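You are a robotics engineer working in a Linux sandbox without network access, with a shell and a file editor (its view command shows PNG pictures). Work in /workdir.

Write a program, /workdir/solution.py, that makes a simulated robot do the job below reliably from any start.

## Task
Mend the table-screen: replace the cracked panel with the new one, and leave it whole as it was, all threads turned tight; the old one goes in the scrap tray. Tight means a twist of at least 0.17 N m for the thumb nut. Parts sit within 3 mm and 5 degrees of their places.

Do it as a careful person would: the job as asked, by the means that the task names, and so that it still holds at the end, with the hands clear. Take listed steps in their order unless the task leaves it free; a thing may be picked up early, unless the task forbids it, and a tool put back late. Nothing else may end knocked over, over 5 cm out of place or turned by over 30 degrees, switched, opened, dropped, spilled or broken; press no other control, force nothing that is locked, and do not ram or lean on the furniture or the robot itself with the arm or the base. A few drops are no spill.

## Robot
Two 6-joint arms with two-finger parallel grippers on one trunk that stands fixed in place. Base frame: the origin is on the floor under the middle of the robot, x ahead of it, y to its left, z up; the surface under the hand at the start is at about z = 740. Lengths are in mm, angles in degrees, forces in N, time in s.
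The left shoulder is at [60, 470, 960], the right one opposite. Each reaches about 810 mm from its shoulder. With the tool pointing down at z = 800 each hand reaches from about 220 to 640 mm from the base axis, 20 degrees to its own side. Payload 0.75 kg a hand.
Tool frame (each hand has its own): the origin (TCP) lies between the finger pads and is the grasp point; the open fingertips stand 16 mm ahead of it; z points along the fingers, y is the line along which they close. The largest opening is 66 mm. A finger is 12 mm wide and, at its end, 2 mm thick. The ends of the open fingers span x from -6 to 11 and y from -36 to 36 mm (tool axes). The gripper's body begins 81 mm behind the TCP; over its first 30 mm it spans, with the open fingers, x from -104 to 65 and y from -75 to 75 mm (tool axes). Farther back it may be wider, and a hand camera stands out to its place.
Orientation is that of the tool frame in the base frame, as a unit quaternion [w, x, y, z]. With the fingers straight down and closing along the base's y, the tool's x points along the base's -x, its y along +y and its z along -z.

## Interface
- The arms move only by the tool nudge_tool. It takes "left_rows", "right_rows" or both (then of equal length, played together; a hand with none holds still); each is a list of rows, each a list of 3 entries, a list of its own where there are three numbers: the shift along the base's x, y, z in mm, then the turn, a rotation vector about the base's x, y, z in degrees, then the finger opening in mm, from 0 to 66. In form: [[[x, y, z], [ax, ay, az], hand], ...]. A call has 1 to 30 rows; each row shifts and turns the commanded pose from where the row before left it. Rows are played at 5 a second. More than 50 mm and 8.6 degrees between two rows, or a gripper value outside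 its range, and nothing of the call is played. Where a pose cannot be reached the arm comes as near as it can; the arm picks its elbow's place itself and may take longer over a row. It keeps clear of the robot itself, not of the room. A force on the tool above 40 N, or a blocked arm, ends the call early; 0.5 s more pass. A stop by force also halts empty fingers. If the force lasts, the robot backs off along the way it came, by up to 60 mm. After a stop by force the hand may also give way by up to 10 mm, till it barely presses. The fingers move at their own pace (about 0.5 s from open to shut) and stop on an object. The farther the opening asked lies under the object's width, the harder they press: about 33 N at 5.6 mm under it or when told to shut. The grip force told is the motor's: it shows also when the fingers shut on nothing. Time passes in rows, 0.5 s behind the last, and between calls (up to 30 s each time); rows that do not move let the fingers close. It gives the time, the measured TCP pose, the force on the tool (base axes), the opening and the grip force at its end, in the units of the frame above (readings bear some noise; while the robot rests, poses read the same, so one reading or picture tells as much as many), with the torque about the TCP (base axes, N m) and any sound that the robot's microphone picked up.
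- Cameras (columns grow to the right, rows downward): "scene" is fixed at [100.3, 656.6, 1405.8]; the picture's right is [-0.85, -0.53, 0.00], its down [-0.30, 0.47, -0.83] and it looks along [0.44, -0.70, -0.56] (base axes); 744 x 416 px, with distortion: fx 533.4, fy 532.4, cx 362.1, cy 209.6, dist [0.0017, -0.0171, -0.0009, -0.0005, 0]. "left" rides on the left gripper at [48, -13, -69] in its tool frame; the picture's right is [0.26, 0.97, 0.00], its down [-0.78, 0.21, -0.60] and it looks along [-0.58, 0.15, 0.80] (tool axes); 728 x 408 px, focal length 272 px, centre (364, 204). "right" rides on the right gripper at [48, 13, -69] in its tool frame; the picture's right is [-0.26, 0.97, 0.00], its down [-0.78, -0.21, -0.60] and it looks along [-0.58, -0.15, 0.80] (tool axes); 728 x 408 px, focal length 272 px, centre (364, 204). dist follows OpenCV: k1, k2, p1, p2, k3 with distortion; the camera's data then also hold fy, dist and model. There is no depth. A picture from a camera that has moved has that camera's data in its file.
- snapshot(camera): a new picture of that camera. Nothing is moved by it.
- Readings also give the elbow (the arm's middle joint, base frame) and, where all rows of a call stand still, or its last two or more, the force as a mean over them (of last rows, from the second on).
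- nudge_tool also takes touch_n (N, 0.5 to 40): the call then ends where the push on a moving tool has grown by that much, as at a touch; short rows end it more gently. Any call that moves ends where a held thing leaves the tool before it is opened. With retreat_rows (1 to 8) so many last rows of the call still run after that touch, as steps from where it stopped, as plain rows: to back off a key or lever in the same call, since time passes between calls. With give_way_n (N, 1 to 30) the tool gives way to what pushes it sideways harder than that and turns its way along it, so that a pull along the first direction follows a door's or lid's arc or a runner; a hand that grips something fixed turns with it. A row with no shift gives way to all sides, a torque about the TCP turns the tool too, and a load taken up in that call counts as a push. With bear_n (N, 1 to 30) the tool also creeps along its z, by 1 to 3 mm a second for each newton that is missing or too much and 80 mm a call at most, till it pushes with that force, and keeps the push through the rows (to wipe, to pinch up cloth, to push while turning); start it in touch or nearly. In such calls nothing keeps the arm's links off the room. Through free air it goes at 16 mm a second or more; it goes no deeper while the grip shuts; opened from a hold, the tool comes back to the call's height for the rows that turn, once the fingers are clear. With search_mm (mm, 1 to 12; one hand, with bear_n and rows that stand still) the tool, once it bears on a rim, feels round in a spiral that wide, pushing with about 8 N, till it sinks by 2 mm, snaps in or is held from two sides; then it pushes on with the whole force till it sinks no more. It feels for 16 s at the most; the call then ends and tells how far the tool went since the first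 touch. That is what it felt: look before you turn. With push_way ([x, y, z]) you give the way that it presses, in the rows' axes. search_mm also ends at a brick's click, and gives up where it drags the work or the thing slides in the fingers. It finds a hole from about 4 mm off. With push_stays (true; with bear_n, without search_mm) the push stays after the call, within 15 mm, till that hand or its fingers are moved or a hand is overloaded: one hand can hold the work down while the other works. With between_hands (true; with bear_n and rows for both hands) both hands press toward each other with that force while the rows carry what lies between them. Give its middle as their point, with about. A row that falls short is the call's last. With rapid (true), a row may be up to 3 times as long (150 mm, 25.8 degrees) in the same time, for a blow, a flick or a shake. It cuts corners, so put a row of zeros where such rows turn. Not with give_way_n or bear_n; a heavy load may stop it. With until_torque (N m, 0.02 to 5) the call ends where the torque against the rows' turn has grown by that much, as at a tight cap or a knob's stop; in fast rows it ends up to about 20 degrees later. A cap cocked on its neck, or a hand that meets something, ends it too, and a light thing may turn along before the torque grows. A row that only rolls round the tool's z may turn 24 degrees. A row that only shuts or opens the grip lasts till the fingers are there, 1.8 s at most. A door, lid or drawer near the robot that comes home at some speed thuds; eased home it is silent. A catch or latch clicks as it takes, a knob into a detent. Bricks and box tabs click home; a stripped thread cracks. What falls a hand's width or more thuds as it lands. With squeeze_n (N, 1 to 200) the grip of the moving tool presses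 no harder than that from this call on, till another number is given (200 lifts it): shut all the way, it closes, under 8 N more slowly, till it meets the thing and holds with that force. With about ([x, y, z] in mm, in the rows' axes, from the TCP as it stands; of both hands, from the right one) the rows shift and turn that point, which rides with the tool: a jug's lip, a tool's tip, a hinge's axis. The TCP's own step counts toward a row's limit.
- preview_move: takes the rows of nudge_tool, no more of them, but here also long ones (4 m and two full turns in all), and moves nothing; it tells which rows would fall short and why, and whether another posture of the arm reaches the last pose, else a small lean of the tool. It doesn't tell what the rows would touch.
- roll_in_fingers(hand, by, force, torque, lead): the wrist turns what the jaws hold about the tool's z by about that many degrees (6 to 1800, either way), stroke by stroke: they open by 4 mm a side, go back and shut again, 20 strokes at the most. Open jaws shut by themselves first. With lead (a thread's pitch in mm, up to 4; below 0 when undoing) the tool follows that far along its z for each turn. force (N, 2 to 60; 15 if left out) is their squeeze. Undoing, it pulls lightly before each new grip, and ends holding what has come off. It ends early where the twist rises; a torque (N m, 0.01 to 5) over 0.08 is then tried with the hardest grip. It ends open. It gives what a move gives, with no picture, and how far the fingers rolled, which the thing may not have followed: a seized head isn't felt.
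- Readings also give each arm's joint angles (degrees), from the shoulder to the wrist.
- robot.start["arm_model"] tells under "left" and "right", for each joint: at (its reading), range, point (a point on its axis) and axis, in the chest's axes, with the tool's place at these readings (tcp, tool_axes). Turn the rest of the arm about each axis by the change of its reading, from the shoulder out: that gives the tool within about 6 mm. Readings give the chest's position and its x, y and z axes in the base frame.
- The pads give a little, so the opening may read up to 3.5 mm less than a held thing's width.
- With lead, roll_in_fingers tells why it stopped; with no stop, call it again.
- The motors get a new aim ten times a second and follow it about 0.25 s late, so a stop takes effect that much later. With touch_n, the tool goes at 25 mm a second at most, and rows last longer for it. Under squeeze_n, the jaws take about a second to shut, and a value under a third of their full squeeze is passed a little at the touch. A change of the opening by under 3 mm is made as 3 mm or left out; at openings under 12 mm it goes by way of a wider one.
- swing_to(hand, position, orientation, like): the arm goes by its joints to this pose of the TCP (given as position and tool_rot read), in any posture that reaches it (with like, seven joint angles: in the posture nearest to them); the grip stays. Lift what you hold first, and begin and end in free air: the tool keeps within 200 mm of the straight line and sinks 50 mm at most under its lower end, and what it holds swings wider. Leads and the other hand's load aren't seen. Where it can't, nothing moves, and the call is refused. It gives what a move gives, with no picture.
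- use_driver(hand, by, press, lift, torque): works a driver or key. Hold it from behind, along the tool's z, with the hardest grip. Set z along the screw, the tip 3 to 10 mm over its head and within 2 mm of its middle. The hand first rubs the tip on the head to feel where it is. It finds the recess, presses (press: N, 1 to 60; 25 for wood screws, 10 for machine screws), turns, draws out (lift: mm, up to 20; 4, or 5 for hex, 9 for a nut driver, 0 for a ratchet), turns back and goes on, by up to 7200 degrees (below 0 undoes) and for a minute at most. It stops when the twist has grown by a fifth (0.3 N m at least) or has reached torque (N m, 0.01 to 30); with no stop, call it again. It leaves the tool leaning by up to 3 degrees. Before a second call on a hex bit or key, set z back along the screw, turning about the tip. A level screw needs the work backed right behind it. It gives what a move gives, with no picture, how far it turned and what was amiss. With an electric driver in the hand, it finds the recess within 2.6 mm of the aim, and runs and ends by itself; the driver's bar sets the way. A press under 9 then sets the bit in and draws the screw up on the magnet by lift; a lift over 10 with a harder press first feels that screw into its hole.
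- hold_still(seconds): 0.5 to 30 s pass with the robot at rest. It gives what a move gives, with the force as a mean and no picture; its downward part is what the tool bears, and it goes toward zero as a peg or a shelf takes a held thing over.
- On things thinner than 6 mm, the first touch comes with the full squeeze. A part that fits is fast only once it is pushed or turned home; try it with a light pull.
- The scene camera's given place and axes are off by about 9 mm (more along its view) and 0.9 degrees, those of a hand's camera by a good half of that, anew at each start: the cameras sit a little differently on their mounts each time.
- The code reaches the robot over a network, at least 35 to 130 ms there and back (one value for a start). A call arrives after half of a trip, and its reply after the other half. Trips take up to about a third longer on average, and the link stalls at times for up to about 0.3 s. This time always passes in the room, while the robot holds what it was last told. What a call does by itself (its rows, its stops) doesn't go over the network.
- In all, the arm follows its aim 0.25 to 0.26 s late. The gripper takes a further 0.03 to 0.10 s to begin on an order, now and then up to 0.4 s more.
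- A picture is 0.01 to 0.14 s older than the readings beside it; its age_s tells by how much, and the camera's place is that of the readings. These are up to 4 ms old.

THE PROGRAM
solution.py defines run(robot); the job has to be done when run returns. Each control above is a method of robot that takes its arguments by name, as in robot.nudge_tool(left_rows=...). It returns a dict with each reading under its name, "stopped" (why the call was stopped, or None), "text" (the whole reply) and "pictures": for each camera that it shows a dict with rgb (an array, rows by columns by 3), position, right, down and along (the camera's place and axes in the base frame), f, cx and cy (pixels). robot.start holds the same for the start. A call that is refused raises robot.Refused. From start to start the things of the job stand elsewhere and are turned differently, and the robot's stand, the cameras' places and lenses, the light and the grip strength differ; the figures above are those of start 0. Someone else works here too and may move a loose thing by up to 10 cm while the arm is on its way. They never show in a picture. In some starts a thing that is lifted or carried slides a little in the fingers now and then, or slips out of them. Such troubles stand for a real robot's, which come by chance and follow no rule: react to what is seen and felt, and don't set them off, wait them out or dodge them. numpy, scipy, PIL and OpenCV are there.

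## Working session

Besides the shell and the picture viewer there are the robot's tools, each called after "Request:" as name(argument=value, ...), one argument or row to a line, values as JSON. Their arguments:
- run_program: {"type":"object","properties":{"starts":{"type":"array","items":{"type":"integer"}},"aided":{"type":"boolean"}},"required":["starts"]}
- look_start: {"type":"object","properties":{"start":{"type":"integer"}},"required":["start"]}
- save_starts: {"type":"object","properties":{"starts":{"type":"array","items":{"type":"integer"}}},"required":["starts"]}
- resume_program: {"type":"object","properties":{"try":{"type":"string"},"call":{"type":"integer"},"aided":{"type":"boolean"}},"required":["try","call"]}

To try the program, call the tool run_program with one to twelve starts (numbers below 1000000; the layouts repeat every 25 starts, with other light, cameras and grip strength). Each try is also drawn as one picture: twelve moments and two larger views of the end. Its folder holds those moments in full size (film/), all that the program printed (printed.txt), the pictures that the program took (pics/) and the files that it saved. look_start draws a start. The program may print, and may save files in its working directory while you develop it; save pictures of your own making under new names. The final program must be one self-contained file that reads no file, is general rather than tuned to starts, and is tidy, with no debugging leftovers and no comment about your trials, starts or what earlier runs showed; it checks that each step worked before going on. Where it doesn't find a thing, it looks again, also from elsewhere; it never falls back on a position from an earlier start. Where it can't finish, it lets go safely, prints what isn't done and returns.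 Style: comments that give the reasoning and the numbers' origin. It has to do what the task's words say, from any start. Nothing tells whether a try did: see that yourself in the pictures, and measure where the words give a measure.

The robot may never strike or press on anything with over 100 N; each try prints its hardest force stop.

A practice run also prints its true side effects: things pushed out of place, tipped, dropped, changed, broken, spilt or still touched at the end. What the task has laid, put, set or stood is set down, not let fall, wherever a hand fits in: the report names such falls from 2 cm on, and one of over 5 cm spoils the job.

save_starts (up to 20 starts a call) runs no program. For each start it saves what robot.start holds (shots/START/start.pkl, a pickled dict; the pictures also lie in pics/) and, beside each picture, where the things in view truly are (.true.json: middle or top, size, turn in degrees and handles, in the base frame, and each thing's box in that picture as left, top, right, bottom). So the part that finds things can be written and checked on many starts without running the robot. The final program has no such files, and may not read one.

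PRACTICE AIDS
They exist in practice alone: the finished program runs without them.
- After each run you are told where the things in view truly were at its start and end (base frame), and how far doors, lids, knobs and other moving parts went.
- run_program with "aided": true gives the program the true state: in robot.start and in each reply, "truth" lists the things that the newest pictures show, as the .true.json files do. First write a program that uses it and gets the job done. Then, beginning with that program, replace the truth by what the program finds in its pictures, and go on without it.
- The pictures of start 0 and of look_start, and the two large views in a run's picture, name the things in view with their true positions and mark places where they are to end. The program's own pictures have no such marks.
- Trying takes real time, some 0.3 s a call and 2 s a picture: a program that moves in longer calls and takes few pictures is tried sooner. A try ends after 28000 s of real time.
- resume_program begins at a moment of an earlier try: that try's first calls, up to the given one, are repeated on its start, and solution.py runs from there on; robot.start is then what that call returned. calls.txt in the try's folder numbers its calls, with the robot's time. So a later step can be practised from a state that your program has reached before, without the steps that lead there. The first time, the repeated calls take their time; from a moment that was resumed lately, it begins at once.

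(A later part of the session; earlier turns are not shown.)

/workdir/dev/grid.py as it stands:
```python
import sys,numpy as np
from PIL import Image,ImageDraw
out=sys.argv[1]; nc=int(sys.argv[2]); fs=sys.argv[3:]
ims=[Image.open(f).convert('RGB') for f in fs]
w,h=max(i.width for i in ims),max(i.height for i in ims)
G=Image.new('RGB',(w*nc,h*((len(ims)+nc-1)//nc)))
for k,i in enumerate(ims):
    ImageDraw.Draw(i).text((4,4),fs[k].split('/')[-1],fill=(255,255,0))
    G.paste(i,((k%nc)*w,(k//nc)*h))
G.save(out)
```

View /workdir/dev/g.png

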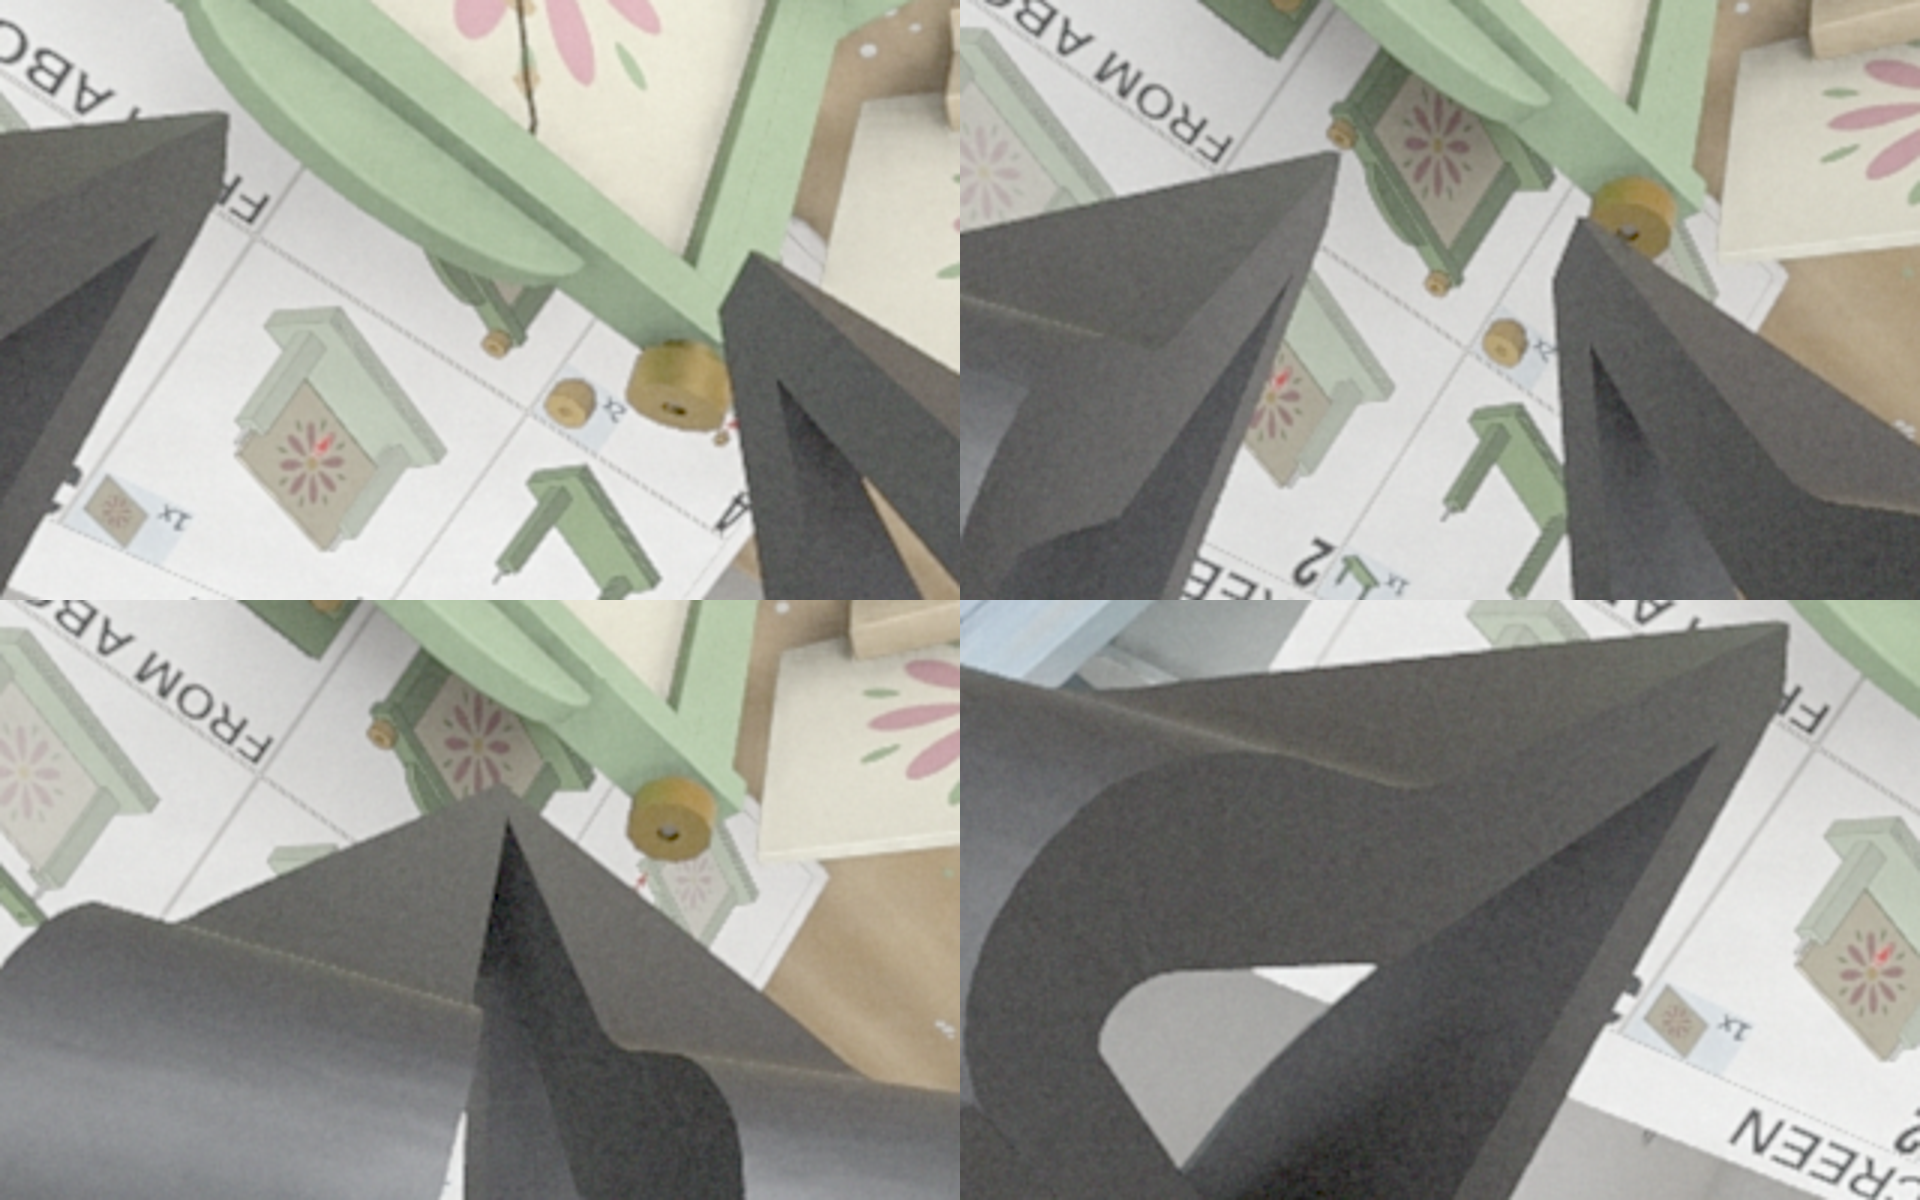

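```bash
cd /workdir; cat > dev/t1.py <<'E'
import numpy as np, json
from scipy.optimize import least_squares
from scipy.spatial.transform import Rotation as Rot
def q2R(q): return Rot.from_quat([q[1],q[2],q[3],q[0]]).as_matrix()
import pickle
acc={'left':[], 'right':[]}
for s in range(25):
    d=pickle.load(open(f'shots/{s}/start.pkl','rb'))
    for h in acc:
        p=d['pictures'][h]; R=q2R(d[h+'_tool_rot'])
        acc[h].append(np.r_[R.T@(p['position']-d[h+'_position']),R.T@p['right'],R.T@p['down'],R.T@p['along']])
for h in acc: print(h,np.round(np.mean(acc[h],0),4),np.round(np.std(acc[h],0),4))
m=np.mean(acc['left'],0); C=m[:3]; Rc=m[3:].reshape(3,3)
def ray(u,v): return Rc.T@np.array([(u-364)/272.3,(v-204)/272.3,1])
def tri(a,b,sep):
    ra,rb=ray(*a),ray(*b)
    A=np.c_[rb,-ra]; l=np.linalg.lstsq(A,[0,sep,0],rcond=None)[0]
    return C+l[0]*rb,C+l[1]*ra
print(tri((274,151),(440.5,193.5),66)); print(tri((275.5,127.5),(450.5,174),66))
r=ray(355.3,153.5); print(C+r*119.)
E
python3 dev/t1.py
```

```text
left [ 4.79113e+01 -1.28513e+01 -6.93108e+01  2.56200e-01  9.66600e-01
 -3.00000e-04 -7.76000e-01  2.05500e-01 -5.96300e-01 -5.76400e-01
  1.53000e-01  8.02800e-01] [6.401e-01 4.722e-01 3.860e-01 9.000e-04 3.000e-04 9.000e-04 6.000e-04
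 9.000e-04 8.000e-04 9.000e-04 1.000e-03 6.000e-04]
right [ 4.79390e+01  1.27494e+01 -7.00972e+01 -2.56500e-01  9.66500e-01
  5.00000e-04 -7.76000e-01 -2.05700e-01 -5.96300e-01 -5.76300e-01
 -1.53300e-01  8.02700e-01] [4.338e-01 3.799e-01 1.954e-01 1.100e-03 3.000e-04 9.000e-04 7.000e-04
 9.000e-04 8.000e-04 9.000e-04 1.100e-03 6.000e-04]
(array([-3.92810351, 32.67245392, 20.90095003]), array([ -2.57511163, -33.29105957,  21.66002307]))
(array([ 5.33773107, 32.62945651, 20.97194689]), array([  6.56834318, -33.34272732,  21.53823958]))
[-4.52225308 -2.85261589 39.37839421]
```

```bash
cd /workdir; cat > dev/xlib.py <<'E'
import numpy as np, time, pickle
from scipy.spatial.transform import Rotation as Rot
np.set_printoptions(precision=2,suppress=True,linewidth=200)
def q2R(q): return Rot.from_quat([q[1],q[2],q[3],q[0]]).as_matrix()
DOWN=np.diag([-1.,1,-1])
def Rz(a): return Rot.from_euler('z',a,degrees=True).as_matrix()
def Ry(a): return Rot.from_euler('y',a,degrees=True).as_matrix()
def Rx(a): return Rot.from_euler('x',a,degrees=True).as_matrix()
def rv(R): return Rot.from_matrix(R).as_rotvec(degrees=True)
def vr(v): return Rot.from_rotvec(v,degrees=True).as_matrix()
class X:
    def __init__(s,robot):
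        s.robot=robot; s.r=robot.start; s.log=[]
        s.cmd={h:list(s.pose(h)) for h in('left','right')}
        s.g={h:(66 if s.r[h+'_grasp_force']<2 else 0) for h in s.cmd}
    def pose(s,h): return np.array(s.r[h+'_position']),q2R(s.r[h+'_tool_rot'])
    def truth(s,r=None):
        r=r or s.r; T={}
        for t in r['truth'] if isinstance(r['truth'],list) else r['truth']['things']:
            if 'centre' in t: T.setdefault(t['name'],[]).append(t)
        return T
    def show(s,h,tag=''):
        r=s.r
        print(tag,h,'t',r['time'],'p',np.array(r[h+'_position']),'err',np.array(r[h+'_position'])-s.cmd[h][0],rv(q2R(r[h+'_tool_rot'])@s.cmd[h][1].T),'F',r.get(h+'_mean force',r[h+'_wrist_force']),'T',r[h+'_torque'],'g',r[h+'_grip_width'],r[h+'_grasp_force'],r['stopped'] or '',s.extra(r))
    def extra(s,r):
        return [l for l in r['text'].split('\n') if not l.startswith(('left_','right_','time:','chest','left joints','right joints'))]
    def rows(s,h,rows,show=True,**kw):
        s.r=s.robot.nudge_tool(**{h+'_rows':[[list(map(float,a)),list(map(float,b)),float(g)] for a,b,g in rows]},**kw)
        for a,b,g in rows:
            s.cmd[h]=[s.cmd[h][0]+a,vr(b)@s.cmd[h][1]]; s.g[h]=g
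        if show: s.show(h)
        return s.r
    def move(s,h,p,R=None,g=None,step=30,still=1,show=True,**kw):
        p=np.array(p,float); R=s.cmd[h][1] if R is None else R; g=s.g[h] if g is None else g
        dp=p-s.cmd[h][0]; dr=rv(R@s.cmd[h][1].T)
        n=int(max(1,np.ceil(np.linalg.norm(dp)/step),np.ceil(np.linalg.norm(dr)/8)))
        return s.rows(h,[[dp/n,dr/n,g]]*n+[[np.zeros(3),np.zeros(3),g]]*still,show=show,**kw)
    def goto(s,h,p,R,g=None,n=4,tol=0.5):
        p=np.array(p,float)
        s.move(h,p,R,g,show=False)
        for k in range(n):
            e=p-s.pose(h)[0]
            if np.linalg.norm(e)<tol: break
            s.move(h,s.cmd[h][0]+e,show=False)
            print('   corr',e,'->',p-s.pose(h)[0])
        s.show(h,'goto')
    def snap(s,c,tag=''):
        r=s.robot.snapshot(camera=c)
        s.log.append(dict(tag=tag,cam=c,pic=r['pictures'][c],read={k:v for k,v in s.r.items() if k not in('pictures','text')},truth=r.get('truth')))
        return r
    def save(s): pickle.dump(s.log,open('log.pkl','wb'))
E
cat > solution.py <<'E'
import sys; sys.path.insert(0,'/workdir/dev')
from xlib import *
def run(robot):
    x=X(robot); h='left'
    x.move('right',[320,-255,1080],DOWN)
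    x.goto(h,[442.2,134.1,940],DOWN,40); x.snap(h)
    x.goto(h,[442.2,134.1,910],DOWN,40); x.snap(h); x.snap('scene')
    for k in range(4):
        t=time.time()
        x.r=robot.roll_in_fingers(hand=h,by=-720,force=20,torque=0.6,lead=-1.0)
        print('wall',time.time()-t); x.show(h)
        r=x.snap(h); print([t for t in x.truth(r).get('thumb nut',[])])
        if x.r['left_grasp_force']>3: break
    x.save()
E
```

```text
(no output)
```

Request:
run_program(
  starts=[0],
  aided=true,
)

```text
start 0: the program ran to its end; ended at 83 s after 22 calls; force stops 0; side effects: none; picture: runs/004_start0/film.png
truly, at the start (base frame, mm): new panel middle [382.0, 222.0, 807.0], turned -23.0 degrees; crest rail middle [440.0, 45.0, 894.0], turned -90.0 degrees; thumb nut middle [440.0, 133.0, 899.0], turned -90.0 degrees; thumb nut middle [440.0, -43.0, 899.0], turned -90.0 degrees; cracked panel middle [440.0, 45.0, 819.0], turned -90.0 degrees; scrap tray top [397.0, -201.0, 744.0], turned -91.0 degrees; scrap tray middle [397.0, -201.0, 755.0], turned -91.0 degrees; table screen stand middle [440.0, 45.0, 822.0], turned -90.0 degrees; slotted holder middle [382.0, 222.0, 755.0], turned -23.0 degrees; table screen leaflet middle [614.0, 115.0, 873.0], turned -90.0 degrees
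truly, at the end (base frame, mm): new panel middle [382.0, 222.0, 807.0], turned -23.0 degrees; crest rail middle [455.0, 24.0, 894.0], turned -93.0 degrees; thumb nut middle [459.0, 112.0, 900.0], turned 108.0 degrees; cracked panel middle [454.0, 24.0, 819.0], turned -93.0 degrees; scrap tray top [397.0, -201.0, 744.0], turned -91.0 degrees; table screen stand middle [455.0, 24.0, 822.0], turned -93.0 degrees; table screen leaflet middle [614.0, 115.0, 873.0], turned -90.0 degrees; slotted holder middle [382.0, 222.0, 755.0], turned -23.0 degrees; scrap tray middle [397.0, -201.0, 755.0], turned -91.0 degrees; red t-shirt middle [383.0, 550.0, 770.0], its own corners (two of the hem, then the upper outer ends) [[306.0, 571.0, 742.0], [372.0, 521.0, 745.0], [371.0, 464.0, 741.0], [328.0, 639.0, 741.0]], the middle of its top edge [482.0, 525.0, 749.0], 18% lying open
 -1.2  0. ]
   corr [ 0.2 -1.2  0. ] -> [ 0.2 -1.2  0.4]
   corr [ 0.2 -1.2  0.4] -> [ 0.2 -1.1  0.5]
   corr [ 0.2 -1.1  0.5] -> [-0.9  0.2  0.4]
goto left t 13.5 p [443.1 133.9 909.6] err [-0.3  4.8  2.4] [-0.57 -0.23  0.11] F [-8.3, 8.1, 2.8] T [-0.17, -0.12, -0.07] g 39.7 0.2  []
wall 92.96497011184692
 left t 76.8 p [440.5 136.9 905.1] err [-2.9  7.8 -2.1] [  1.31   0.29 133.48] F [-1.56, 1.57, -0.22] T [-0.05, -0.16, -0.01] g 0.0 0.6 the grip shut on nothing ['fingers rolled: -214.0', 'strokes: 5', 'stopped: the grip shut on nothing']
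[{'name': 'thumb nut', 'centre': [459.0, 112.0, 900.0], 'size': [25.0, 25.0, 15.0], 'yaw': 108.0, 'tilt': 0, 'foot_top_z': [892.0, 907.0]}, {'name': 'thumb nut', 'centre': [450.0, -64.0, 899.0], 'size': [25.0, 25.0, 15.0], 'yaw': -93.0, 'tilt': 0, 'foot_top_z': [892.0, 907.0]}]
wall 1.676009178161621
 left t 79.0 p [440.5 136.9 905.1] err [-2.9  7.8 -2.1] [  1.45   0.29 133.48] F [-2.66, 2.42, -0.46] T [-0.03, -0.15, 0.02] g 0.0 0.5 the jaws are shut, and hold nothing ['fingers rolled: 0.0', 'strokes: 0', 'stopped: the jaws are shut, and hold nothing']
[{'name': 'thumb nut', 'centre': [459.0, 112.0, 900.0], 'size': [25.0, 25.0, 15.0], 'yaw': 108.0, 'tilt': 0, 'foot_top_z': [892.0, 907.0]}, {'name': 'thumb nut', 'centre': [450.0, -64.0, 899.0], 'size': [25.0, 25.0, 15.0], 'yaw': -93.0, 'tilt': 0, 'foot_top_z': [892.0, 907.0]}]
wall 2.7684731483459473
 left t 81.2 p [440.5 136.8 905.1] err [-2.9  7.7 -2.1] [  1.45   0.29 133.43] F [-2.1, 1.93, -0.43] T [-0.04, -0.1, 0.0] g 0.0 0.9 the jaws are shut, and hold nothing ['fingers rolled: 0.0', 'strokes: 0', 'stopped: the jaws are shut, and hold nothing']
[{'name': 'thumb nut', 'centre': [459.0, 112.0, 900.0], 'size': [25.0, 25.0, 15.0], 'yaw': 108.0, 'tilt': 0, 'foot_top_z': [892.0, 907.0]}, {'name': 'thumb nut', 'centre': [450.0, -64.0, 899.0], 'size': [25.0, 25.0, 15.0], 'yaw': -93.0, 'tilt': 0, 'foot_top_z': [892.0, 907.0]}]
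wall 2.4583029747009277
 left t 83.3 p [440.5 136.8 905.1] err [-2.9  7.7 -2.1] [  1.45   0.29 133.43] F [-1.91, 1.87, 0.15] T [-0.04, -0.12, 0.0] g 0.0 0.7 the jaws are shut, and hold nothing ['fingers rolled: 0.0', 'strokes: 0', 'stopped: the jaws are shut, and hold nothing']
[{'name': 'thumb nut', 'centre': [459.0, 112.0, 900.0], 'size': [25.0, 25.0, 15.0], 'yaw': 108.0, 'tilt': 0, 'foot_top_z': [892.0, 907.0]}, {'name': 'thumb nut', 'centre': [450.0, -64.0, 899.0], 'size': [25.0, 25.0, 15.0], 'yaw': -93.0, 'tilt': 0, 'foot_top_z': [892.0, 907.0]}]
```

```bash
cd /workdir; head -c 1500 runs/004_start0/printed.txt; ls runs/004_start0/pics runs/004_start0/film; python3 dev/grid.py dev/g.png 2 $(ls runs/004_start0/pics/*.png | tail -n +4 | head -4)
```

```text
 right t 2.0 p [ 322.2 -253.2 1080.8] err [2.2 1.8 0.8] [ 0.11  0.11 -0.11] F [5.9, 5.2, 2.1] T [0.05, -0.17, -0.05] g 65.9 0.1  []
   corr [ 3.8 -2.4  0.4] -> [-0.4  1.4  0. ]
   corr [-0.4  1.4  0. ] -> [-0.9  1.  -0.1]
   corr [-0.9  1.  -0.1] -> [-0.6 -0.4  1.9]
   corr [-0.6 -0.4  1.9] -> [-0.4 -0.6  1.9]
goto left t 8.3 p [442.6 134.7 938.1] err [-1.5  1.  -4.1] [-0.11  0.23  0.11] F [-3.0, 1.1, -1.6] T [-0.05, -0.21, 0.01] g 40.0 0.0  []
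   corr [ 0.6 -1.5 -3.7] -> [ 0.2 -1.2  0. ]
   corr [ 0.2 -1.2  0. ] -> [ 0.2 -1.2  0.4]
   corr [ 0.2 -1.2  0.4] -> [ 0.2 -1.1  0.5]
   corr [ 0.2 -1.1  0.5] -> [-0.9  0.2  0.4]
goto left t 13.5 p [443.1 133.9 909.6] err [-0.3  4.8  2.4] [-0.57 -0.23  0.11] F [-8.3, 8.1, 2.8] T [-0.17, -0.12, -0.07] g 39.7 0.2  []
wall 92.96497011184692
 left t 76.8 p [440.5 136.9 905.1] err [-2.9  7.8 -2.1] [  1.31   0.29 133.48] F [-1.56, 1.57, -0.22] T [-0.05, -0.16, -0.01] g 0.0 0.6 the grip shut on nothing ['fingers rolled: -214.0', 'strokes: 5', 'stopped: the grip shut on nothing']
[{'name': 'thumb nut', 'centre': [459.0, 112.0, 900.0], 'size': [25.0, 25.0, 15.0], 'yaw': 108.0, 'tilt': 0, 'foot_top_z': [892.0, 907.0]}, {'name': 'thumb nut', 'centre': [450.0, -64.0, 899.0], 'size': [25.0, 25.0, 15.0], 'yaw': -93.0, 'tilt': 0, 'foot_top_z': [892.0, 907.0]}]
wall 1.676009178161621
 left t 79.0 p [440.5 136.9 905.1] err [-2.9  7.8 -2.1] [  1.45   0.29 133.48] F [-2.66, 2.42, -0.46] T [-0.03, -0.15, 0.02] g 0.0 0.5 the jaws are shut, and hold nothinruns/004_start0/film:
00_0s.png
01_5s.png
02_5s.png
03_11s.png
04_11s.png
05_14s.png
06_14s.png
07_77s.png
08_77s.png
09_83s.png
10_83s.png
11_83s.png

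runs/004_start0/pics:
000_left.json
000_left.png
000_right.json
000_right.png
000_scene.json
000_scene.png
008_left.json
008_left.png
015_left.json
015_left.png
016_scene.json
016_scene.png
019_left.json
019_left.png
021_left.json
021_left.png
023_left.json
023_left.png
026_left.json
026_left.png
```

View /workdir/dev/g.png

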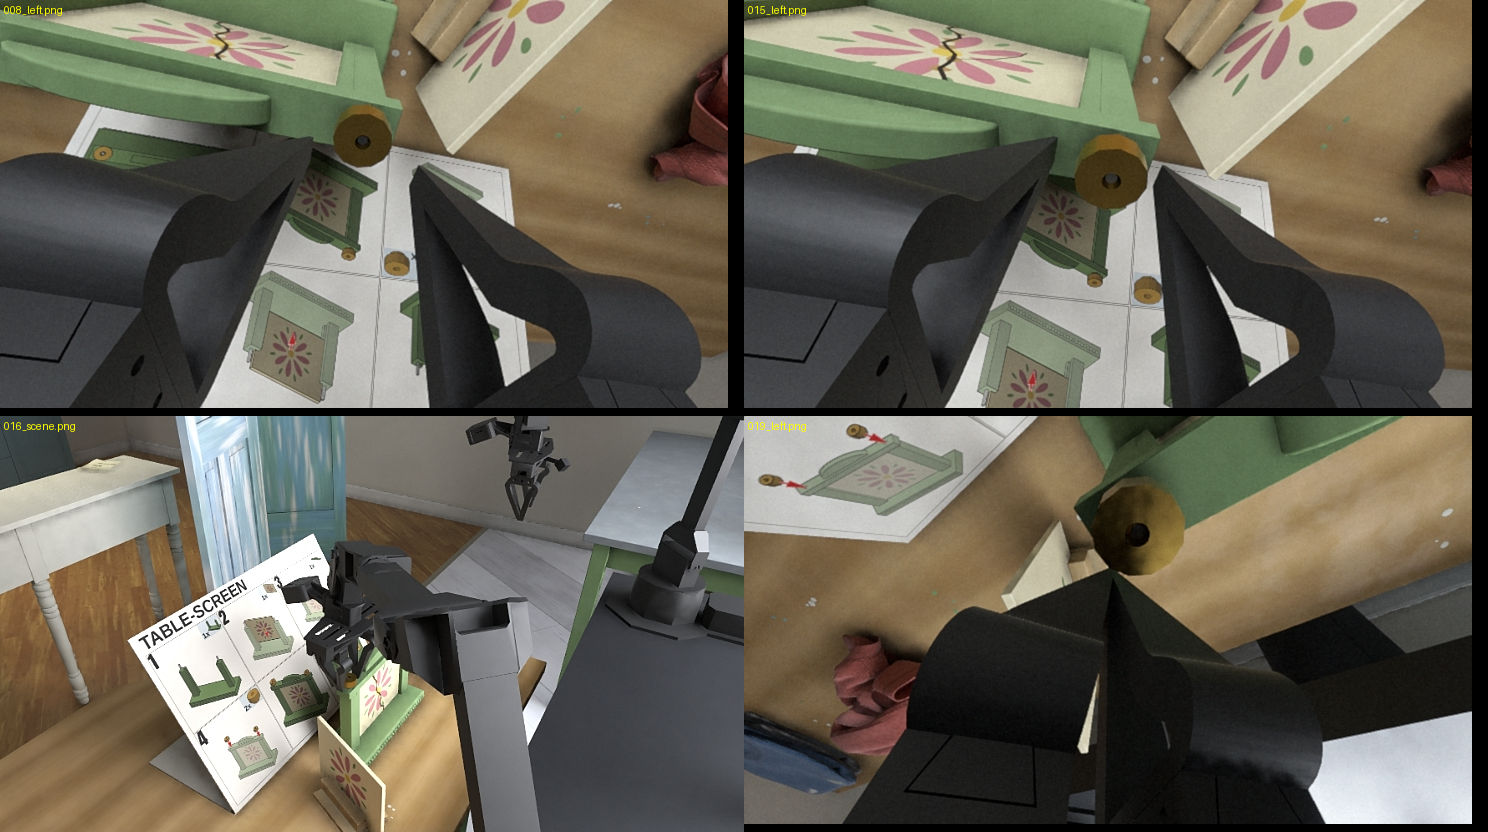

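View /workdir/runs/004_start0/film.png

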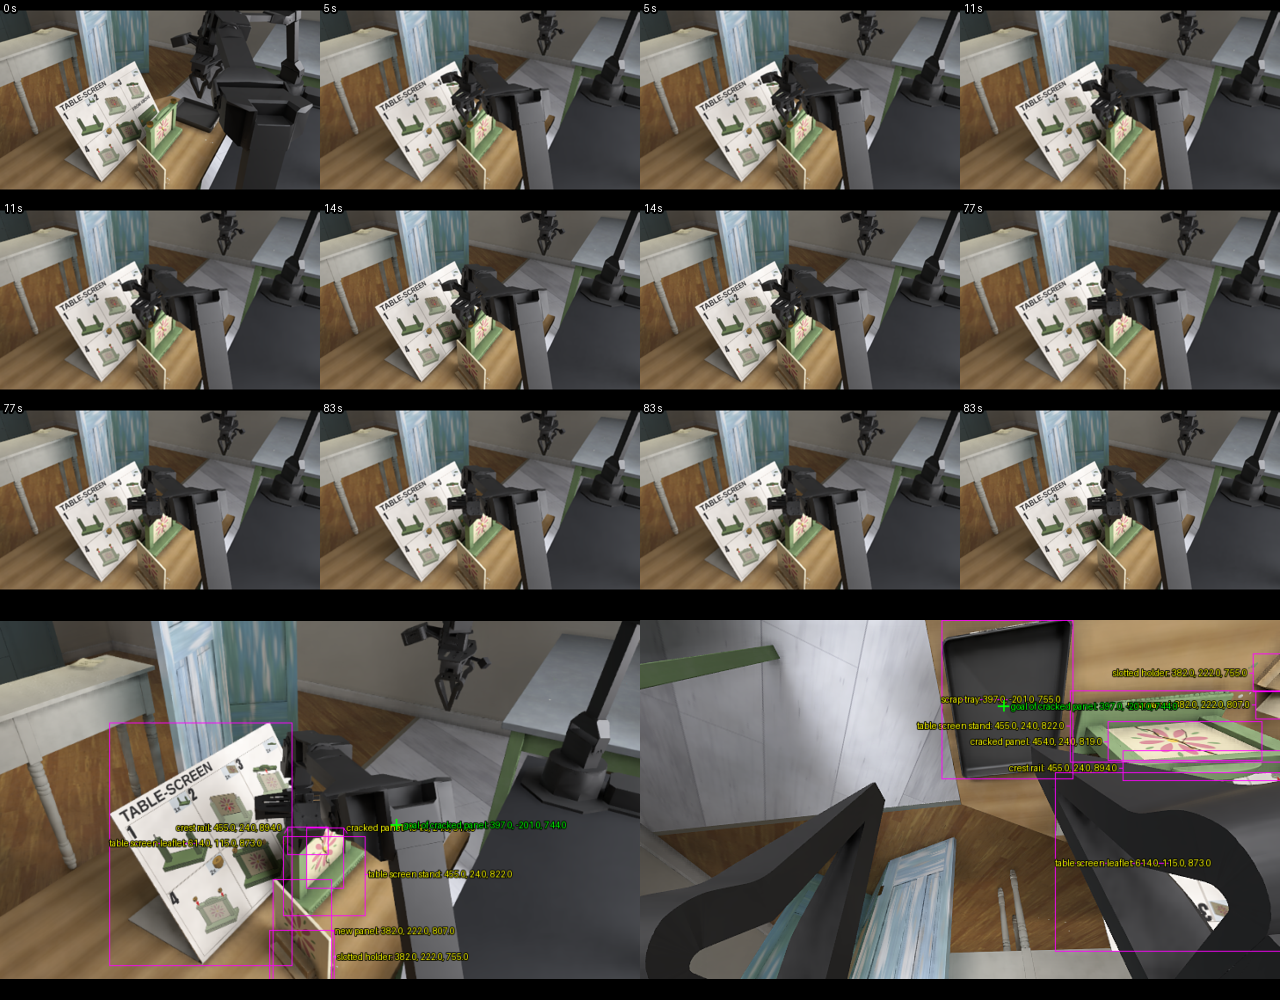

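```bash
cd /workdir; cat >> dev/xlib.py <<'E'
SH={'left':np.array([60,470,960.]),'right':np.array([60,-470,960.])}
def wd(h,p,R): return np.linalg.norm(np.array(p)-199.7*R[:,2]-SH[h])
E
cat > solution.py <<'E'
import sys; sys.path.insert(0,'/workdir/dev')
from xlib import *
def run(robot):
    x=X(robot)
    S=np.array(x.truth()['table screen stand'][0]['centre']); S[2]=0
    rng=np.random.default_rng(int(abs(S[1])))
    park={'left':[250,400,1060],'right':[250,-400,1060]}
    x.move('left',park['left'],DOWN,show=False); x.move('right',park['right'],DOWN,show=False)
    for h,sg in(('left',1),('right',-1)):
        x.move(h,[330,S[1]+sg*130,1020],DOWN,show=False)
        for g in (66,50,35,22,10,0,66):
            x.move(h,x.cmd[h][0],g=g,still=5,show=False); x.snap(h,'finger')
        k=0
        while k<22:
            p=S+[rng.uniform(-150,-20),sg*rng.uniform(-20,130),rng.uniform(945,1010)]
            R=Ry(rng.uniform(-30,5)*(k%2))@Rx(sg*rng.uniform(-35,0)*(k%2))@Rz(rng.uniform(-50,50))@DOWN
            if wd(h,p,R)>590: continue
            cam=p+R@[48,0,-69]; d=R.T@(S+[0,0,840]-cam); d/=np.linalg.norm(d)
            if not(-0.55<d[0]<-0.12 and abs(d[1])<0.5): continue
            k+=1
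            x.move(h,p,R,show=False); x.snap(h,'stand')
            if np.linalg.norm(x.pose(h)[0]-p)>12: x.show(h)
        x.move(h,[300,S[1]+sg*150,1040],DOWN,show=False)
        x.move(h,park[h],DOWN)
    x.save()
E
```

```text
(no output)
```

Request:
run_program(
  starts=[0,3,10,5],
  aided=true,
)

```text
start 0: the program ran to its end; ended at 140 s after 124 calls; force stops 0; side effects: none; picture: runs/005_start0/film.png
truly, at the start (base frame, mm): new panel middle [382.0, 222.0, 807.0], turned -23.0 degrees; crest rail middle [440.0, 45.0, 894.0], turned -90.0 degrees; thumb nut middle [440.0, 133.0, 899.0], turned -90.0 degrees; thumb nut middle [440.0, -43.0, 899.0], turned -90.0 degrees; cracked panel middle [440.0, 45.0, 819.0], turned -90.0 degrees; scrap tray top [397.0, -201.0, 744.0], turned -91.0 degrees; scrap tray middle [397.0, -201.0, 755.0], turned -91.0 degrees; table screen stand middle [440.0, 45.0, 822.0], turned -90.0 degrees; slotted holder middle [382.0, 222.0, 755.0], turned -23.0 degrees; table screen leaflet middle [614.0, 115.0, 873.0], turned -90.0 degrees
truly, at the end (base frame, mm): new panel middle [382.0, 222.0, 807.0], turned -23.0 degrees; crest rail middle [440.0, 45.0, 894.0], turned -90.0 degrees; thumb nut middle [440.0, 133.0, 899.0], turned -90.0 degrees; thumb nut middle [440.0, -43.0, 899.0], turned -90.0 degrees; cracked panel middle [440.0, 45.0, 819.0], turned -90.0 degrees; scrap tray top [397.0, -201.0, 744.0], turned -91.0 degrees; slotted holder middle [382.0, 222.0, 755.0], turned -23.0 degrees; scrap tray middle [397.0, -201.0, 755.0], turned -91.0 degrees
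 left t 73.3 p [ 249.4  399.2 1064.2] err [-0.6 -0.8  4.2] [-0.46 -0.34  0.23] F [4.0, -1.6, 2.7] T [0.01, -0.23, 0.0] g 65.9 0.1  []
 right t 99.9 p [394.4   1.6 981.5] err [  0.35   1.04 -13.44] [-1.58  0.3  -0.38] F [8.7, 13.0, 2.6] T [-0.27, 0.07, 0.01] g 65.9 0.0  []
 right t 140.4 p [ 251.3 -399.8 1066.3] err [1.3 0.2 6.3] [ 0.57 -0.34 -0.23] F [4.1, 2.0, 2.4] T [-0.03, -0.2, 0.03] g 65.9 0.0  []

start 3: the program ran to its end; ended at 132 s after 124 calls; force stops 0; side effects: none; picture: runs/005_start3/film.png
truly, at the start (base frame, mm): new panel middle [341.0, 151.0, 807.0], turned 12.0 degrees; crest rail middle [440.0, -55.0, 894.0], turned -90.0 degrees; thumb nut middle [440.0, 33.0, 899.0], turned -90.0 degrees; thumb nut middle [440.0, -143.0, 899.0], turned -90.0 degrees; cracked panel middle [440.0, -55.0, 819.0], turned -90.0 degrees; scrap tray top [369.0, -302.0, 744.0], turned -91.0 degrees; slotted holder middle [341.0, 151.0, 755.0], turned 12.0 degrees; table screen stand middle [440.0, -55.0, 822.0], turned -90.0 degrees; scrap tray middle [369.0, -302.0, 755.0], turned -91.0 degrees; table screen leaflet middle [614.0, 15.0, 873.0], turned -90.0 degrees
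truly, at the end (base frame, mm): new panel middle [341.0, 151.0, 807.0], turned 12.0 degrees; crest rail middle [440.0, -55.0, 894.0], turned -90.0 degrees; thumb nut middle [440.0, 33.0, 899.0], turned -90.0 degrees; thumb nut middle [440.0, -143.0, 899.0], turned -90.0 degrees; cracked panel middle [440.0, -55.0, 819.0], turned -90.0 degrees; scrap tray top [369.0, -302.0, 744.0], turned -91.0 degrees; red t-shirt middle [383.0, 450.0, 770.0], its own corners (two of the hem, then the upper outer ends) [[306.0, 471.0, 742.0], [372.0, 421.0, 745.0], [371.0, 364.0, 741.0], [328.0, 539.0, 741.0]], the middle of its top edge [482.0, 425.0, 749.0], 18% lying open; scrap tray middle [369.0, -302.0, 755.0], turned -91.0 degrees; slotted holder middle [341.0, 151.0, 755.0], turned 12.0 degrees
 left t 31.8 p [406.8   0.9 989.8] err [  1.19   0.23 -13.31] [1.46 0.34 0.12] F [10.4, -13.8, 2.1] T [0.19, 0.07, 0.0] g 65.9 0.1  []
 left t 67.3 p [ 252.9  399.3 1066.5] err [ 2.9 -0.7  6.5] [-0.92 -0.34 -0.  ] F [4.0, -2.7, 2.1] T [-0.01, -0.2, 0.03] g 65.9 0.0  []
 right t 131.9 p [ 252.6 -399.4 1067.2] err [2.6 0.6 7.2] [0.34 0.11 0.  ] F [3.4, 2.3, 1.9] T [-0.01, -0.18, -0.02] g 65.9 0.0  []

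start 10: the program ran to its end; ended at 135 s after 124 calls; force stops 0; side effects: none; picture: runs/005_start10/film.png
truly, at the start (base frame, mm): new panel middle [409.0, 220.0, 807.0], turned -13.0 degrees; crest rail middle [440.0, -5.0, 894.0], turned -90.0 degrees; thumb nut middle [440.0, 83.0, 899.0], turned -90.0 degrees; thumb nut middle [440.0, -93.0, 899.0], turned -90.0 degrees; cracked panel middle [440.0, -5.0, 819.0], turned -90.0 degrees; scrap tray top [386.0, -234.0, 744.0], turned -96.0 degrees; scrap tray middle [386.0, -234.0, 755.0], turned -96.0 degrees; slotted holder middle [409.0, 220.0, 755.0], turned -13.0 degrees; table screen stand middle [440.0, -5.0, 822.0], turned -90.0 degrees; table screen leaflet middle [610.0, 94.0, 873.0], turned -87.0 degrees; red t-shirt middle [383.0, 500.0, 770.0], its own corners (two of the hem, then the upper outer ends) [[306.0, 521.0, 742.0], [372.0, 471.0, 745.0], [371.0, 414.0, 741.0], [328.0, 589.0, 741.0]], the middle of its top edge [482.0, 475.0, 749.0], 18% lying open
truly, at the end (base frame, mm): new panel middle [409.0, 220.0, 807.0], turned -13.0 degrees; crest rail middle [440.0, -5.0, 894.0], turned -90.0 degrees; thumb nut middle [440.0, 83.0, 899.0], turned -90.0 degrees; thumb nut middle [440.0, -93.0, 899.0], turned -90.0 degrees; cracked panel middle [440.0, -5.0, 819.0], turned -90.0 degrees; scrap tray top [386.0, -234.0, 744.0], turned -96.0 degrees; red t-shirt middle [383.0, 500.0, 770.0], its own corners (two of the hem, then the upper outer ends) [[306.0, 521.0, 742.0], [372.0, 471.0, 745.0], [371.0, 414.0, 741.0], [328.0, 589.0, 741.0]], the middle of its top edge [482.0, 475.0, 749.0], 18% lying open; scrap tray middle [386.0, -234.0, 755.0], turned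 -96.0 degrees; slotted holder middle [409.0, 220.0, 755.0], turned -13.0 degrees
 left t 42.2 p [370.3  13.9 967.8] err [  0.32   1.68 -13.12] [1.88 0.37 0.03] F [5.1, -7.5, -1.3] T [0.12, 0.02, -0.02] g 65.5 0.1  []
 left t 46.6 p [402.7  37.  956.6] err [ -1.65  -0.79 -12.68] [ 0.89  1.39 -0.45] F [6.6, -7.3, -1.0] T [0.11, 0.04, -0.05] g 65.5 0.1  []
 left t 55.5 p [356.  -14.8 971.1] err [ -0.99  -0.06 -12.12] [1.7  0.52 0.11] F [3.8, -8.5, -0.2] T [0.14, 0.14, 0.04] g 65.5 0.0  []
 left t 68.4 p [ 250.2  397.6 1063.8] err [ 0.2 -2.4  3.8] [-0.34 -0.11 -0.11] F [4.0, -2.4, 2.3] T [0.02, -0.19, 0.04] g 65.5 0.0  []
 right t 122.5 p [332.6   6.6 941.4] err [ -1.43  -2.68 -11.84] [-1.2   0.47 -0.09] F [4.1, 10.1, -0.5] T [-0.14, 0.12, -0.11] g 65.9 0.1  []
 right t 135.3 p [ 251.4 -401.7 1064.8] err [ 1.4 -1.7  4.8] [ 0.57 -0.46 -0.11] F [5.4, 1.3, 1.7] T [0.1, -0.17, 0.0] g 65.9 0.1  []

start 5: the program ran to its end; ended at 151 s after 124 calls; force stops 0; side effects: none; picture: runs/005_start5/film.png
truly, at the start (base frame, mm): new panel middle [380.0, 229.0, 807.0], turned -7.0 degrees; crest rail middle [440.0, 45.0, 894.0], turned -90.0 degrees; thumb nut middle [440.0, 133.0, 899.0], turned -90.0 degrees; thumb nut middle [440.0, -43.0, 899.0], turned -90.0 degrees; cracked panel middle [440.0, 45.0, 819.0], turned -90.0 degrees; scrap tray top [401.0, -197.0, 744.0], turned -92.0 degrees; slotted holder middle [380.0, 229.0, 755.0], turned -7.0 degrees; scrap tray middle [401.0, -197.0, 755.0], turned -92.0 degrees; table screen stand middle [440.0, 45.0, 822.0], turned -90.0 degrees; table screen leaflet middle [606.0, 168.0, 873.0], turned -90.0 degrees
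truly, at the end (base frame, mm): new panel middle [380.0, 229.0, 807.0], turned -7.0 degrees; crest rail middle [440.0, 45.0, 894.0], turned -90.0 degrees; thumb nut middle [440.0, 133.0, 899.0], turned -90.0 degrees; thumb nut middle [440.0, -43.0, 899.0], turned -90.0 degrees; cracked panel middle [440.0, 45.0, 819.0], turned -90.0 degrees; scrap tray top [401.0, -197.0, 744.0], turned -92.0 degrees; red t-shirt middle [383.0, 550.0, 770.0], its own corners (two of the hem, then the upper outer ends) [[306.0, 571.0, 742.0], [372.0, 521.0, 745.0], [371.0, 464.0, 741.0], [328.0, 639.0, 741.0]], the middle of its top edge [482.0, 525.0, 749.0], 18% lying open; slotted holder middle [380.0, 229.0, 755.0], turned -7.0 degrees; scrap tray middle [401.0, -197.0, 755.0], turned -92.0 degrees
 left t 31.7 p [372.1  35.1 936.4] err [  0.22   3.06 -12.17] [ 0.81  1.34 -0.09] F [4.4, -9.4, -0.7] T [0.15, 0.04, 0.03] g 66.0 0.1  []
 left t 78.6 p [ 249.8  400.6 1062.3] err [-0.2  0.6  2.3] [-0.34 -0.46 -0.  ] F [3.6, -1.9, 2.5] T [-0.02, -0.14, 0.01] g 66.0 0.1  []
 right t 106.7 p [393.2   0.7 979.7] err [ -0.85   0.14 -15.24] [-1.45  0.49 -0.21] F [9.0, 11.7, 2.1] T [-0.18, 0.07, 0.0] g 66.0 0.2  []
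 right t 115.1 p [354.7 -10.7 935.4] err [ -2.23  -1.97 -12.11] [-1.71  0.22  0.15] F [6.7, 10.5, 0.0] T [-0.19, 0.03, 0.03] g 66.0 0.0  []
 right t 121.9 p [408.2 -70.7 964.7] err [ -1.39  -1.42 -12.11] [-0.98  0.66  0.15] F [10.1, 12.0, 1.9] T [-0.2, 0.1, 0.01] g 66.0 0.1  []
 right t 150.4 p [ 251.9 -401.3 1066.1] err [ 1.9 -1.3  6.1] [ 0.57 -0.23 -0.  ] F [4.4, 2.9, 2.0] T [0.0, -0.23, 0.01] g 66.0 0.1  []
```

```bash
ls /workdir/runs
```

```text
003_start0
004_start0
005_start0
005_start10
005_start3
005_start5
```

```bash
cd /workdir; cat > dev/fing.py <<'E'
import numpy as np, pickle, cv2
from scipy.optimize import least_squares
from scipy.spatial.transform import Rotation as Rot
from scipy.ndimage import map_coordinates, gaussian_filter
np.set_printoptions(precision=2,suppress=True,linewidth=200)
F,CX,CY=272.3,364,204
def mount(h):
    s=1 if h=='left' else -1
    R=np.array([[0.2563*s,0.9666,0],[-0.7760,0.2056*s,-0.5963],[-0.5764,0.1531*s,0.8028]]).T
    u,_,v=np.linalg.svd(R); return u@v,np.array([48,-12.8*s,-69.5])
def cam(h,d):
    R,t=mount(h); return Rot.from_rotvec(d[:3],degrees=True).as_matrix()@R,t+d[3:]
def proj(c,P):
    q=(P-c[1])@c[0]; return q[...,:2]/q[...,2:]*F+[CX-.5,CY-.5]
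def ray(c,u): return c[0]@np.array([(u[0]-CX)/F,(u[1]-CY)/F,1])
def put(P,side,g): return (P+[0,g/2,0])*[1,side,1]
def find(gray,a,b,rad,n,inside):
    t=np.linspace(0.06,0.94,n)[:,None]; p=a+(b-a)*t; d=(b-a)/np.linalg.norm(b-a); nn=np.array([-d[1],d[0]])*inside
    s=np.arange(-rad-1,rad+1.01,.25); Q=p[:,None]+s[None,:,None]*nn
    v=map_coordinates(gray,[Q[...,1],Q[...,0]],order=1,mode='nearest')
    g=np.gradient(v,axis=1)*4; g[:,:4]=0; g[:,-4:]=0
    k=g.argmax(1); out=[]
    for i in range(n):
        lo=v[i,max(0,k[i]-8)]; hi=v[i,min(len(s)-1,k[i]+8)]
        if g[i,k[i]]>8 and lo<95 and 3<p[i,0]<724 and 3<p[i,1]<404:
            w=np.maximum(g[i,max(0,k[i]-5):k[i]+6]-.4*g[i,k[i]],0); out.append(p[i]+nn*(w@s[max(0,k[i]-5):k[i]+6]/w.sum()))
    return np.array(out).reshape(-1,2)
if __name__=='__main__':
    views=[]; keys=[]
    for s in (0,3,5,10):
        for e in pickle.load(open(f'runs/005_start{s}/log.pkl','rb')):
            g=e['read'][e['cam']+'_grip_width']
            if e['tag']=='finger' and g>30:
                if (s,e['cam']) not in keys: keys.append((s,e['cam']))
                views.append((keys.index((s,e['cam'])),e['cam'],g,e['pic']['rgb']))
    for s in range(25):
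        d=pickle.load(open(f'shots/{s}/start.pkl','rb'))
        for h in('left','right'):
            if (s,h) not in keys: keys.append((s,h))
            views.append((keys.index((s,h)),h,d[h+'_grip_width'],d['pictures'][h]['rgb']))
    # initial model from hand-picked pixels (start 0, left, open)
    c=cam('left',np.array([0,0,0,-1.,0,-5]))
    def tri(a,b):
        ra,rb=ray(c,a),ray(c,b); l=np.linalg.lstsq(np.c_[rb,-ra],[0,66,0],rcond=None)[0]; return c[1]+l[0]*rb-[0,33,0]
    def line(a0,a1,b0,b1,z):
        n1=np.cross(ray(c,a0),ray(c,a1)); n2=np.cross(ray(c,b0),ray(c,b1))
        A=np.array([n1*[1,-1,1],n2,[0,0,1]]); return np.linalg.solve(A,[n1@c[1],n2@c[1],z])-[0,33,0]
    L=np.array([[line((275.5,127.5),(50,150),(450.5,174),(520,216),z) for z in(15,-20)],
       [line((274,151),(200,289),(440.5,193.5),(455,290),z) for z in(15,-35)],
       [tri((275.5,127.5),(450.5,174)),tri((274,151),(440.5,193.5))]])
    print(L)
    ins=[1,-1,-1]
    grays=[gaussian_filter(v[3].astype(float).mean(2),0.6) for v in views]
    D=np.zeros((len(keys),6))
    # coarse: dark inside, bright outside
    def score(gr,h,g,d):
        cc=cam(h,d); sc=0
        for side in(1,-1):
            for l,i,n in zip(L,ins,(14,14,6)):
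                a,b=proj(cc,put(l,side,g)); p=a+(b-a)*np.linspace(.05,.95,n)[:,None]; dd=(b-a)/np.linalg.norm(b-a); nn=np.array([-dd[1],dd[0]])*i*-side
                f=lambda q:map_coordinates(gr,[q[:,1],q[:,0]],order=1,mode='nearest')
                sc+=np.sum(np.minimum(f(p+3*nn),110)-np.minimum(f(p-3*nn),110))
        return sc
    for k in range(len(keys)):
        j=[i for i,v in enumerate(views) if v[0]==k][-1]; h=views[j][1]; R=mount(h)[0]
        best=max(((score(grays[j],h,views[j][2],np.r_[0,0,0,R@[a,b,cz]]),a,b,cz) for a in np.arange(-7,7.1,1.4) for b in np.arange(-7,7.1,1.4) for cz in range(-10,11,4)))
        D[k,3:]=R@best[1:]
    print(D[:3])
    for rad in(6,3,2,2):
        obs=[]
        for (k,h,g,_),gr in zip(views,grays):
            cc=cam(h,D[k])
            for side in(1,-1):
                for j,(l,i,n) in enumerate(zip(L,ins,(30,30,8))):
                    a,b=proj(cc,put(l,side,g)); q=find(gr,a,b,rad,n,i*-side)
                    if len(q)>2: obs.append((k,h,g,side,j,q))
        L0=L.copy()
        def res(x):
            LL=x[:18].reshape(3,2,3); DD=x[18:].reshape(-1,6); r=[]; cs=[cam(keys[k][1],DD[k]) for k in range(len(keys))]
            for k,h,g,side,j,q in obs:
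                a,b=proj(cs[k],put(LL[j],side,g)); d=(b-a)/np.linalg.norm(b-a); r.append(((q-a)@[-d[1],d[0]])/0.4)
            return np.concatenate(r+[(DD/[.4,.4,.4,3,3,3]).ravel(),(LL-L0).ravel()/3,(LL-L0)[:2,:,2].ravel()*10,(LL-L0)[2,:,0]*10])
        from scipy.sparse import lil_matrix
        x0=np.r_[L.ravel(),D.ravel()]; m=len(res(x0)); Sp=lil_matrix((m,len(x0))); i=0
        for k,h,g,side,j,q in obs: Sp[i:i+len(q),j*6:j*6+6]=1; Sp[i:i+len(q),18+6*k:24+6*k]=1; i+=len(q)
        for k in range(D.size): Sp[i+k,18+k]=1
        Sp[i+D.size:,:18]=1
        from scipy.optimize._numdiff import approx_derivative,group_columns
        gp=group_columns(Sp); x=x0
        for it in range(8):
            r=res(x); J=approx_derivative(res,x,method='2-point',abs_step=1e-4,sparsity=(Sp,gp)); w=np.ones(len(r)); w[:i]=1/(1+(r[:i]/(rad/2))**2)
            Jw=J.multiply(w[:,None]).tocsr(); x=x-np.linalg.solve((Jw.T@J).toarray(),Jw.T@r)
        L=x[:18].reshape(3,2,3); D=x[18:].reshape(-1,6); print(rad,i,np.median(np.abs(res(x)[:i]))*.4)
    print(L); print(D.mean(0),D.std(0)); print(D[:8])
    pickle.dump((L,dict(zip(keys,D))),open('dev/fing.pkl','wb'))
    ims=[]
    for j in(0,2,4,40):
        k,h,g,im=views[j]; im=im.copy(); cc=cam(h,D[k])
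        for side in(1,-1):
            for l in L:
                a,b=proj(cc,put(l,side,g)); cv2.line(im,tuple(np.int32(a*16)),tuple(np.int32(b*16)),(255,0,0),1,cv2.LINE_AA,4)
        ims.append(im)
    cv2.imwrite('dev/g.png',np.vstack([np.hstack(ims[:2]),np.hstack(ims[2:])])[...,::-1])
E
time python3 dev/fing.py
```

```text
[[[ -2.12  22.28  15.  ]
  [  2.06  45.64 -20.  ]]

 [[ -9.29   2.29  15.  ]
  [-36.34  10.73 -35.  ]]

 [[  4.43  -0.33  15.79]
  [ -4.84  -0.28  15.72]]]
[[ 0.    0.    0.   -1.02  0.27 -3.28]
 [ 0.    0.    0.    2.12  4.91  4.95]
 [ 0.    0.    0.   -8.53  3.71  0.64]]
6 8349 0.17293359015760287
3 9584 0.11277428664907792
2 9543 0.10605561947415172
2 9522 0.10497790484250058
[[[  8.08   2.02  14.99]
  [ 15.24  16.75 -20.01]]

 [[ -1.27  -0.15  15.  ]
  [-19.59   4.9  -35.01]]

 [[  4.43  -0.17  14.56]
  [ -4.84   0.2   14.33]]]
[ 0.08 -0.    0.04  0.    0.38 -0.  ] [0.41 0.42 0.77 3.91 3.89 5.2 ]
[[ 0.85 -0.46 -0.57  3.23  1.13 -7.1 ]
 [ 0.2   0.31 -0.3   4.3   3.65 -2.76]
 [-0.07 -0.36  0.13 -2.97  4.81 -1.38]
 [ 0.49  0.13 -0.17  5.42  3.83 -4.5 ]
 [ 0.02  0.18  0.4   1.17  3.59 -3.25]
 [ 0.12  0.16  0.2  -2.05  0.98  7.  ]
 [-0.57 -0.92 -0.06 -6.04  6.57  9.18]
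 [ 0.01 -0.15  0.29 -1.51 -4.64  1.03]]
real	3m22.200s
user	2m32.031s
sys	0m2.106s
```

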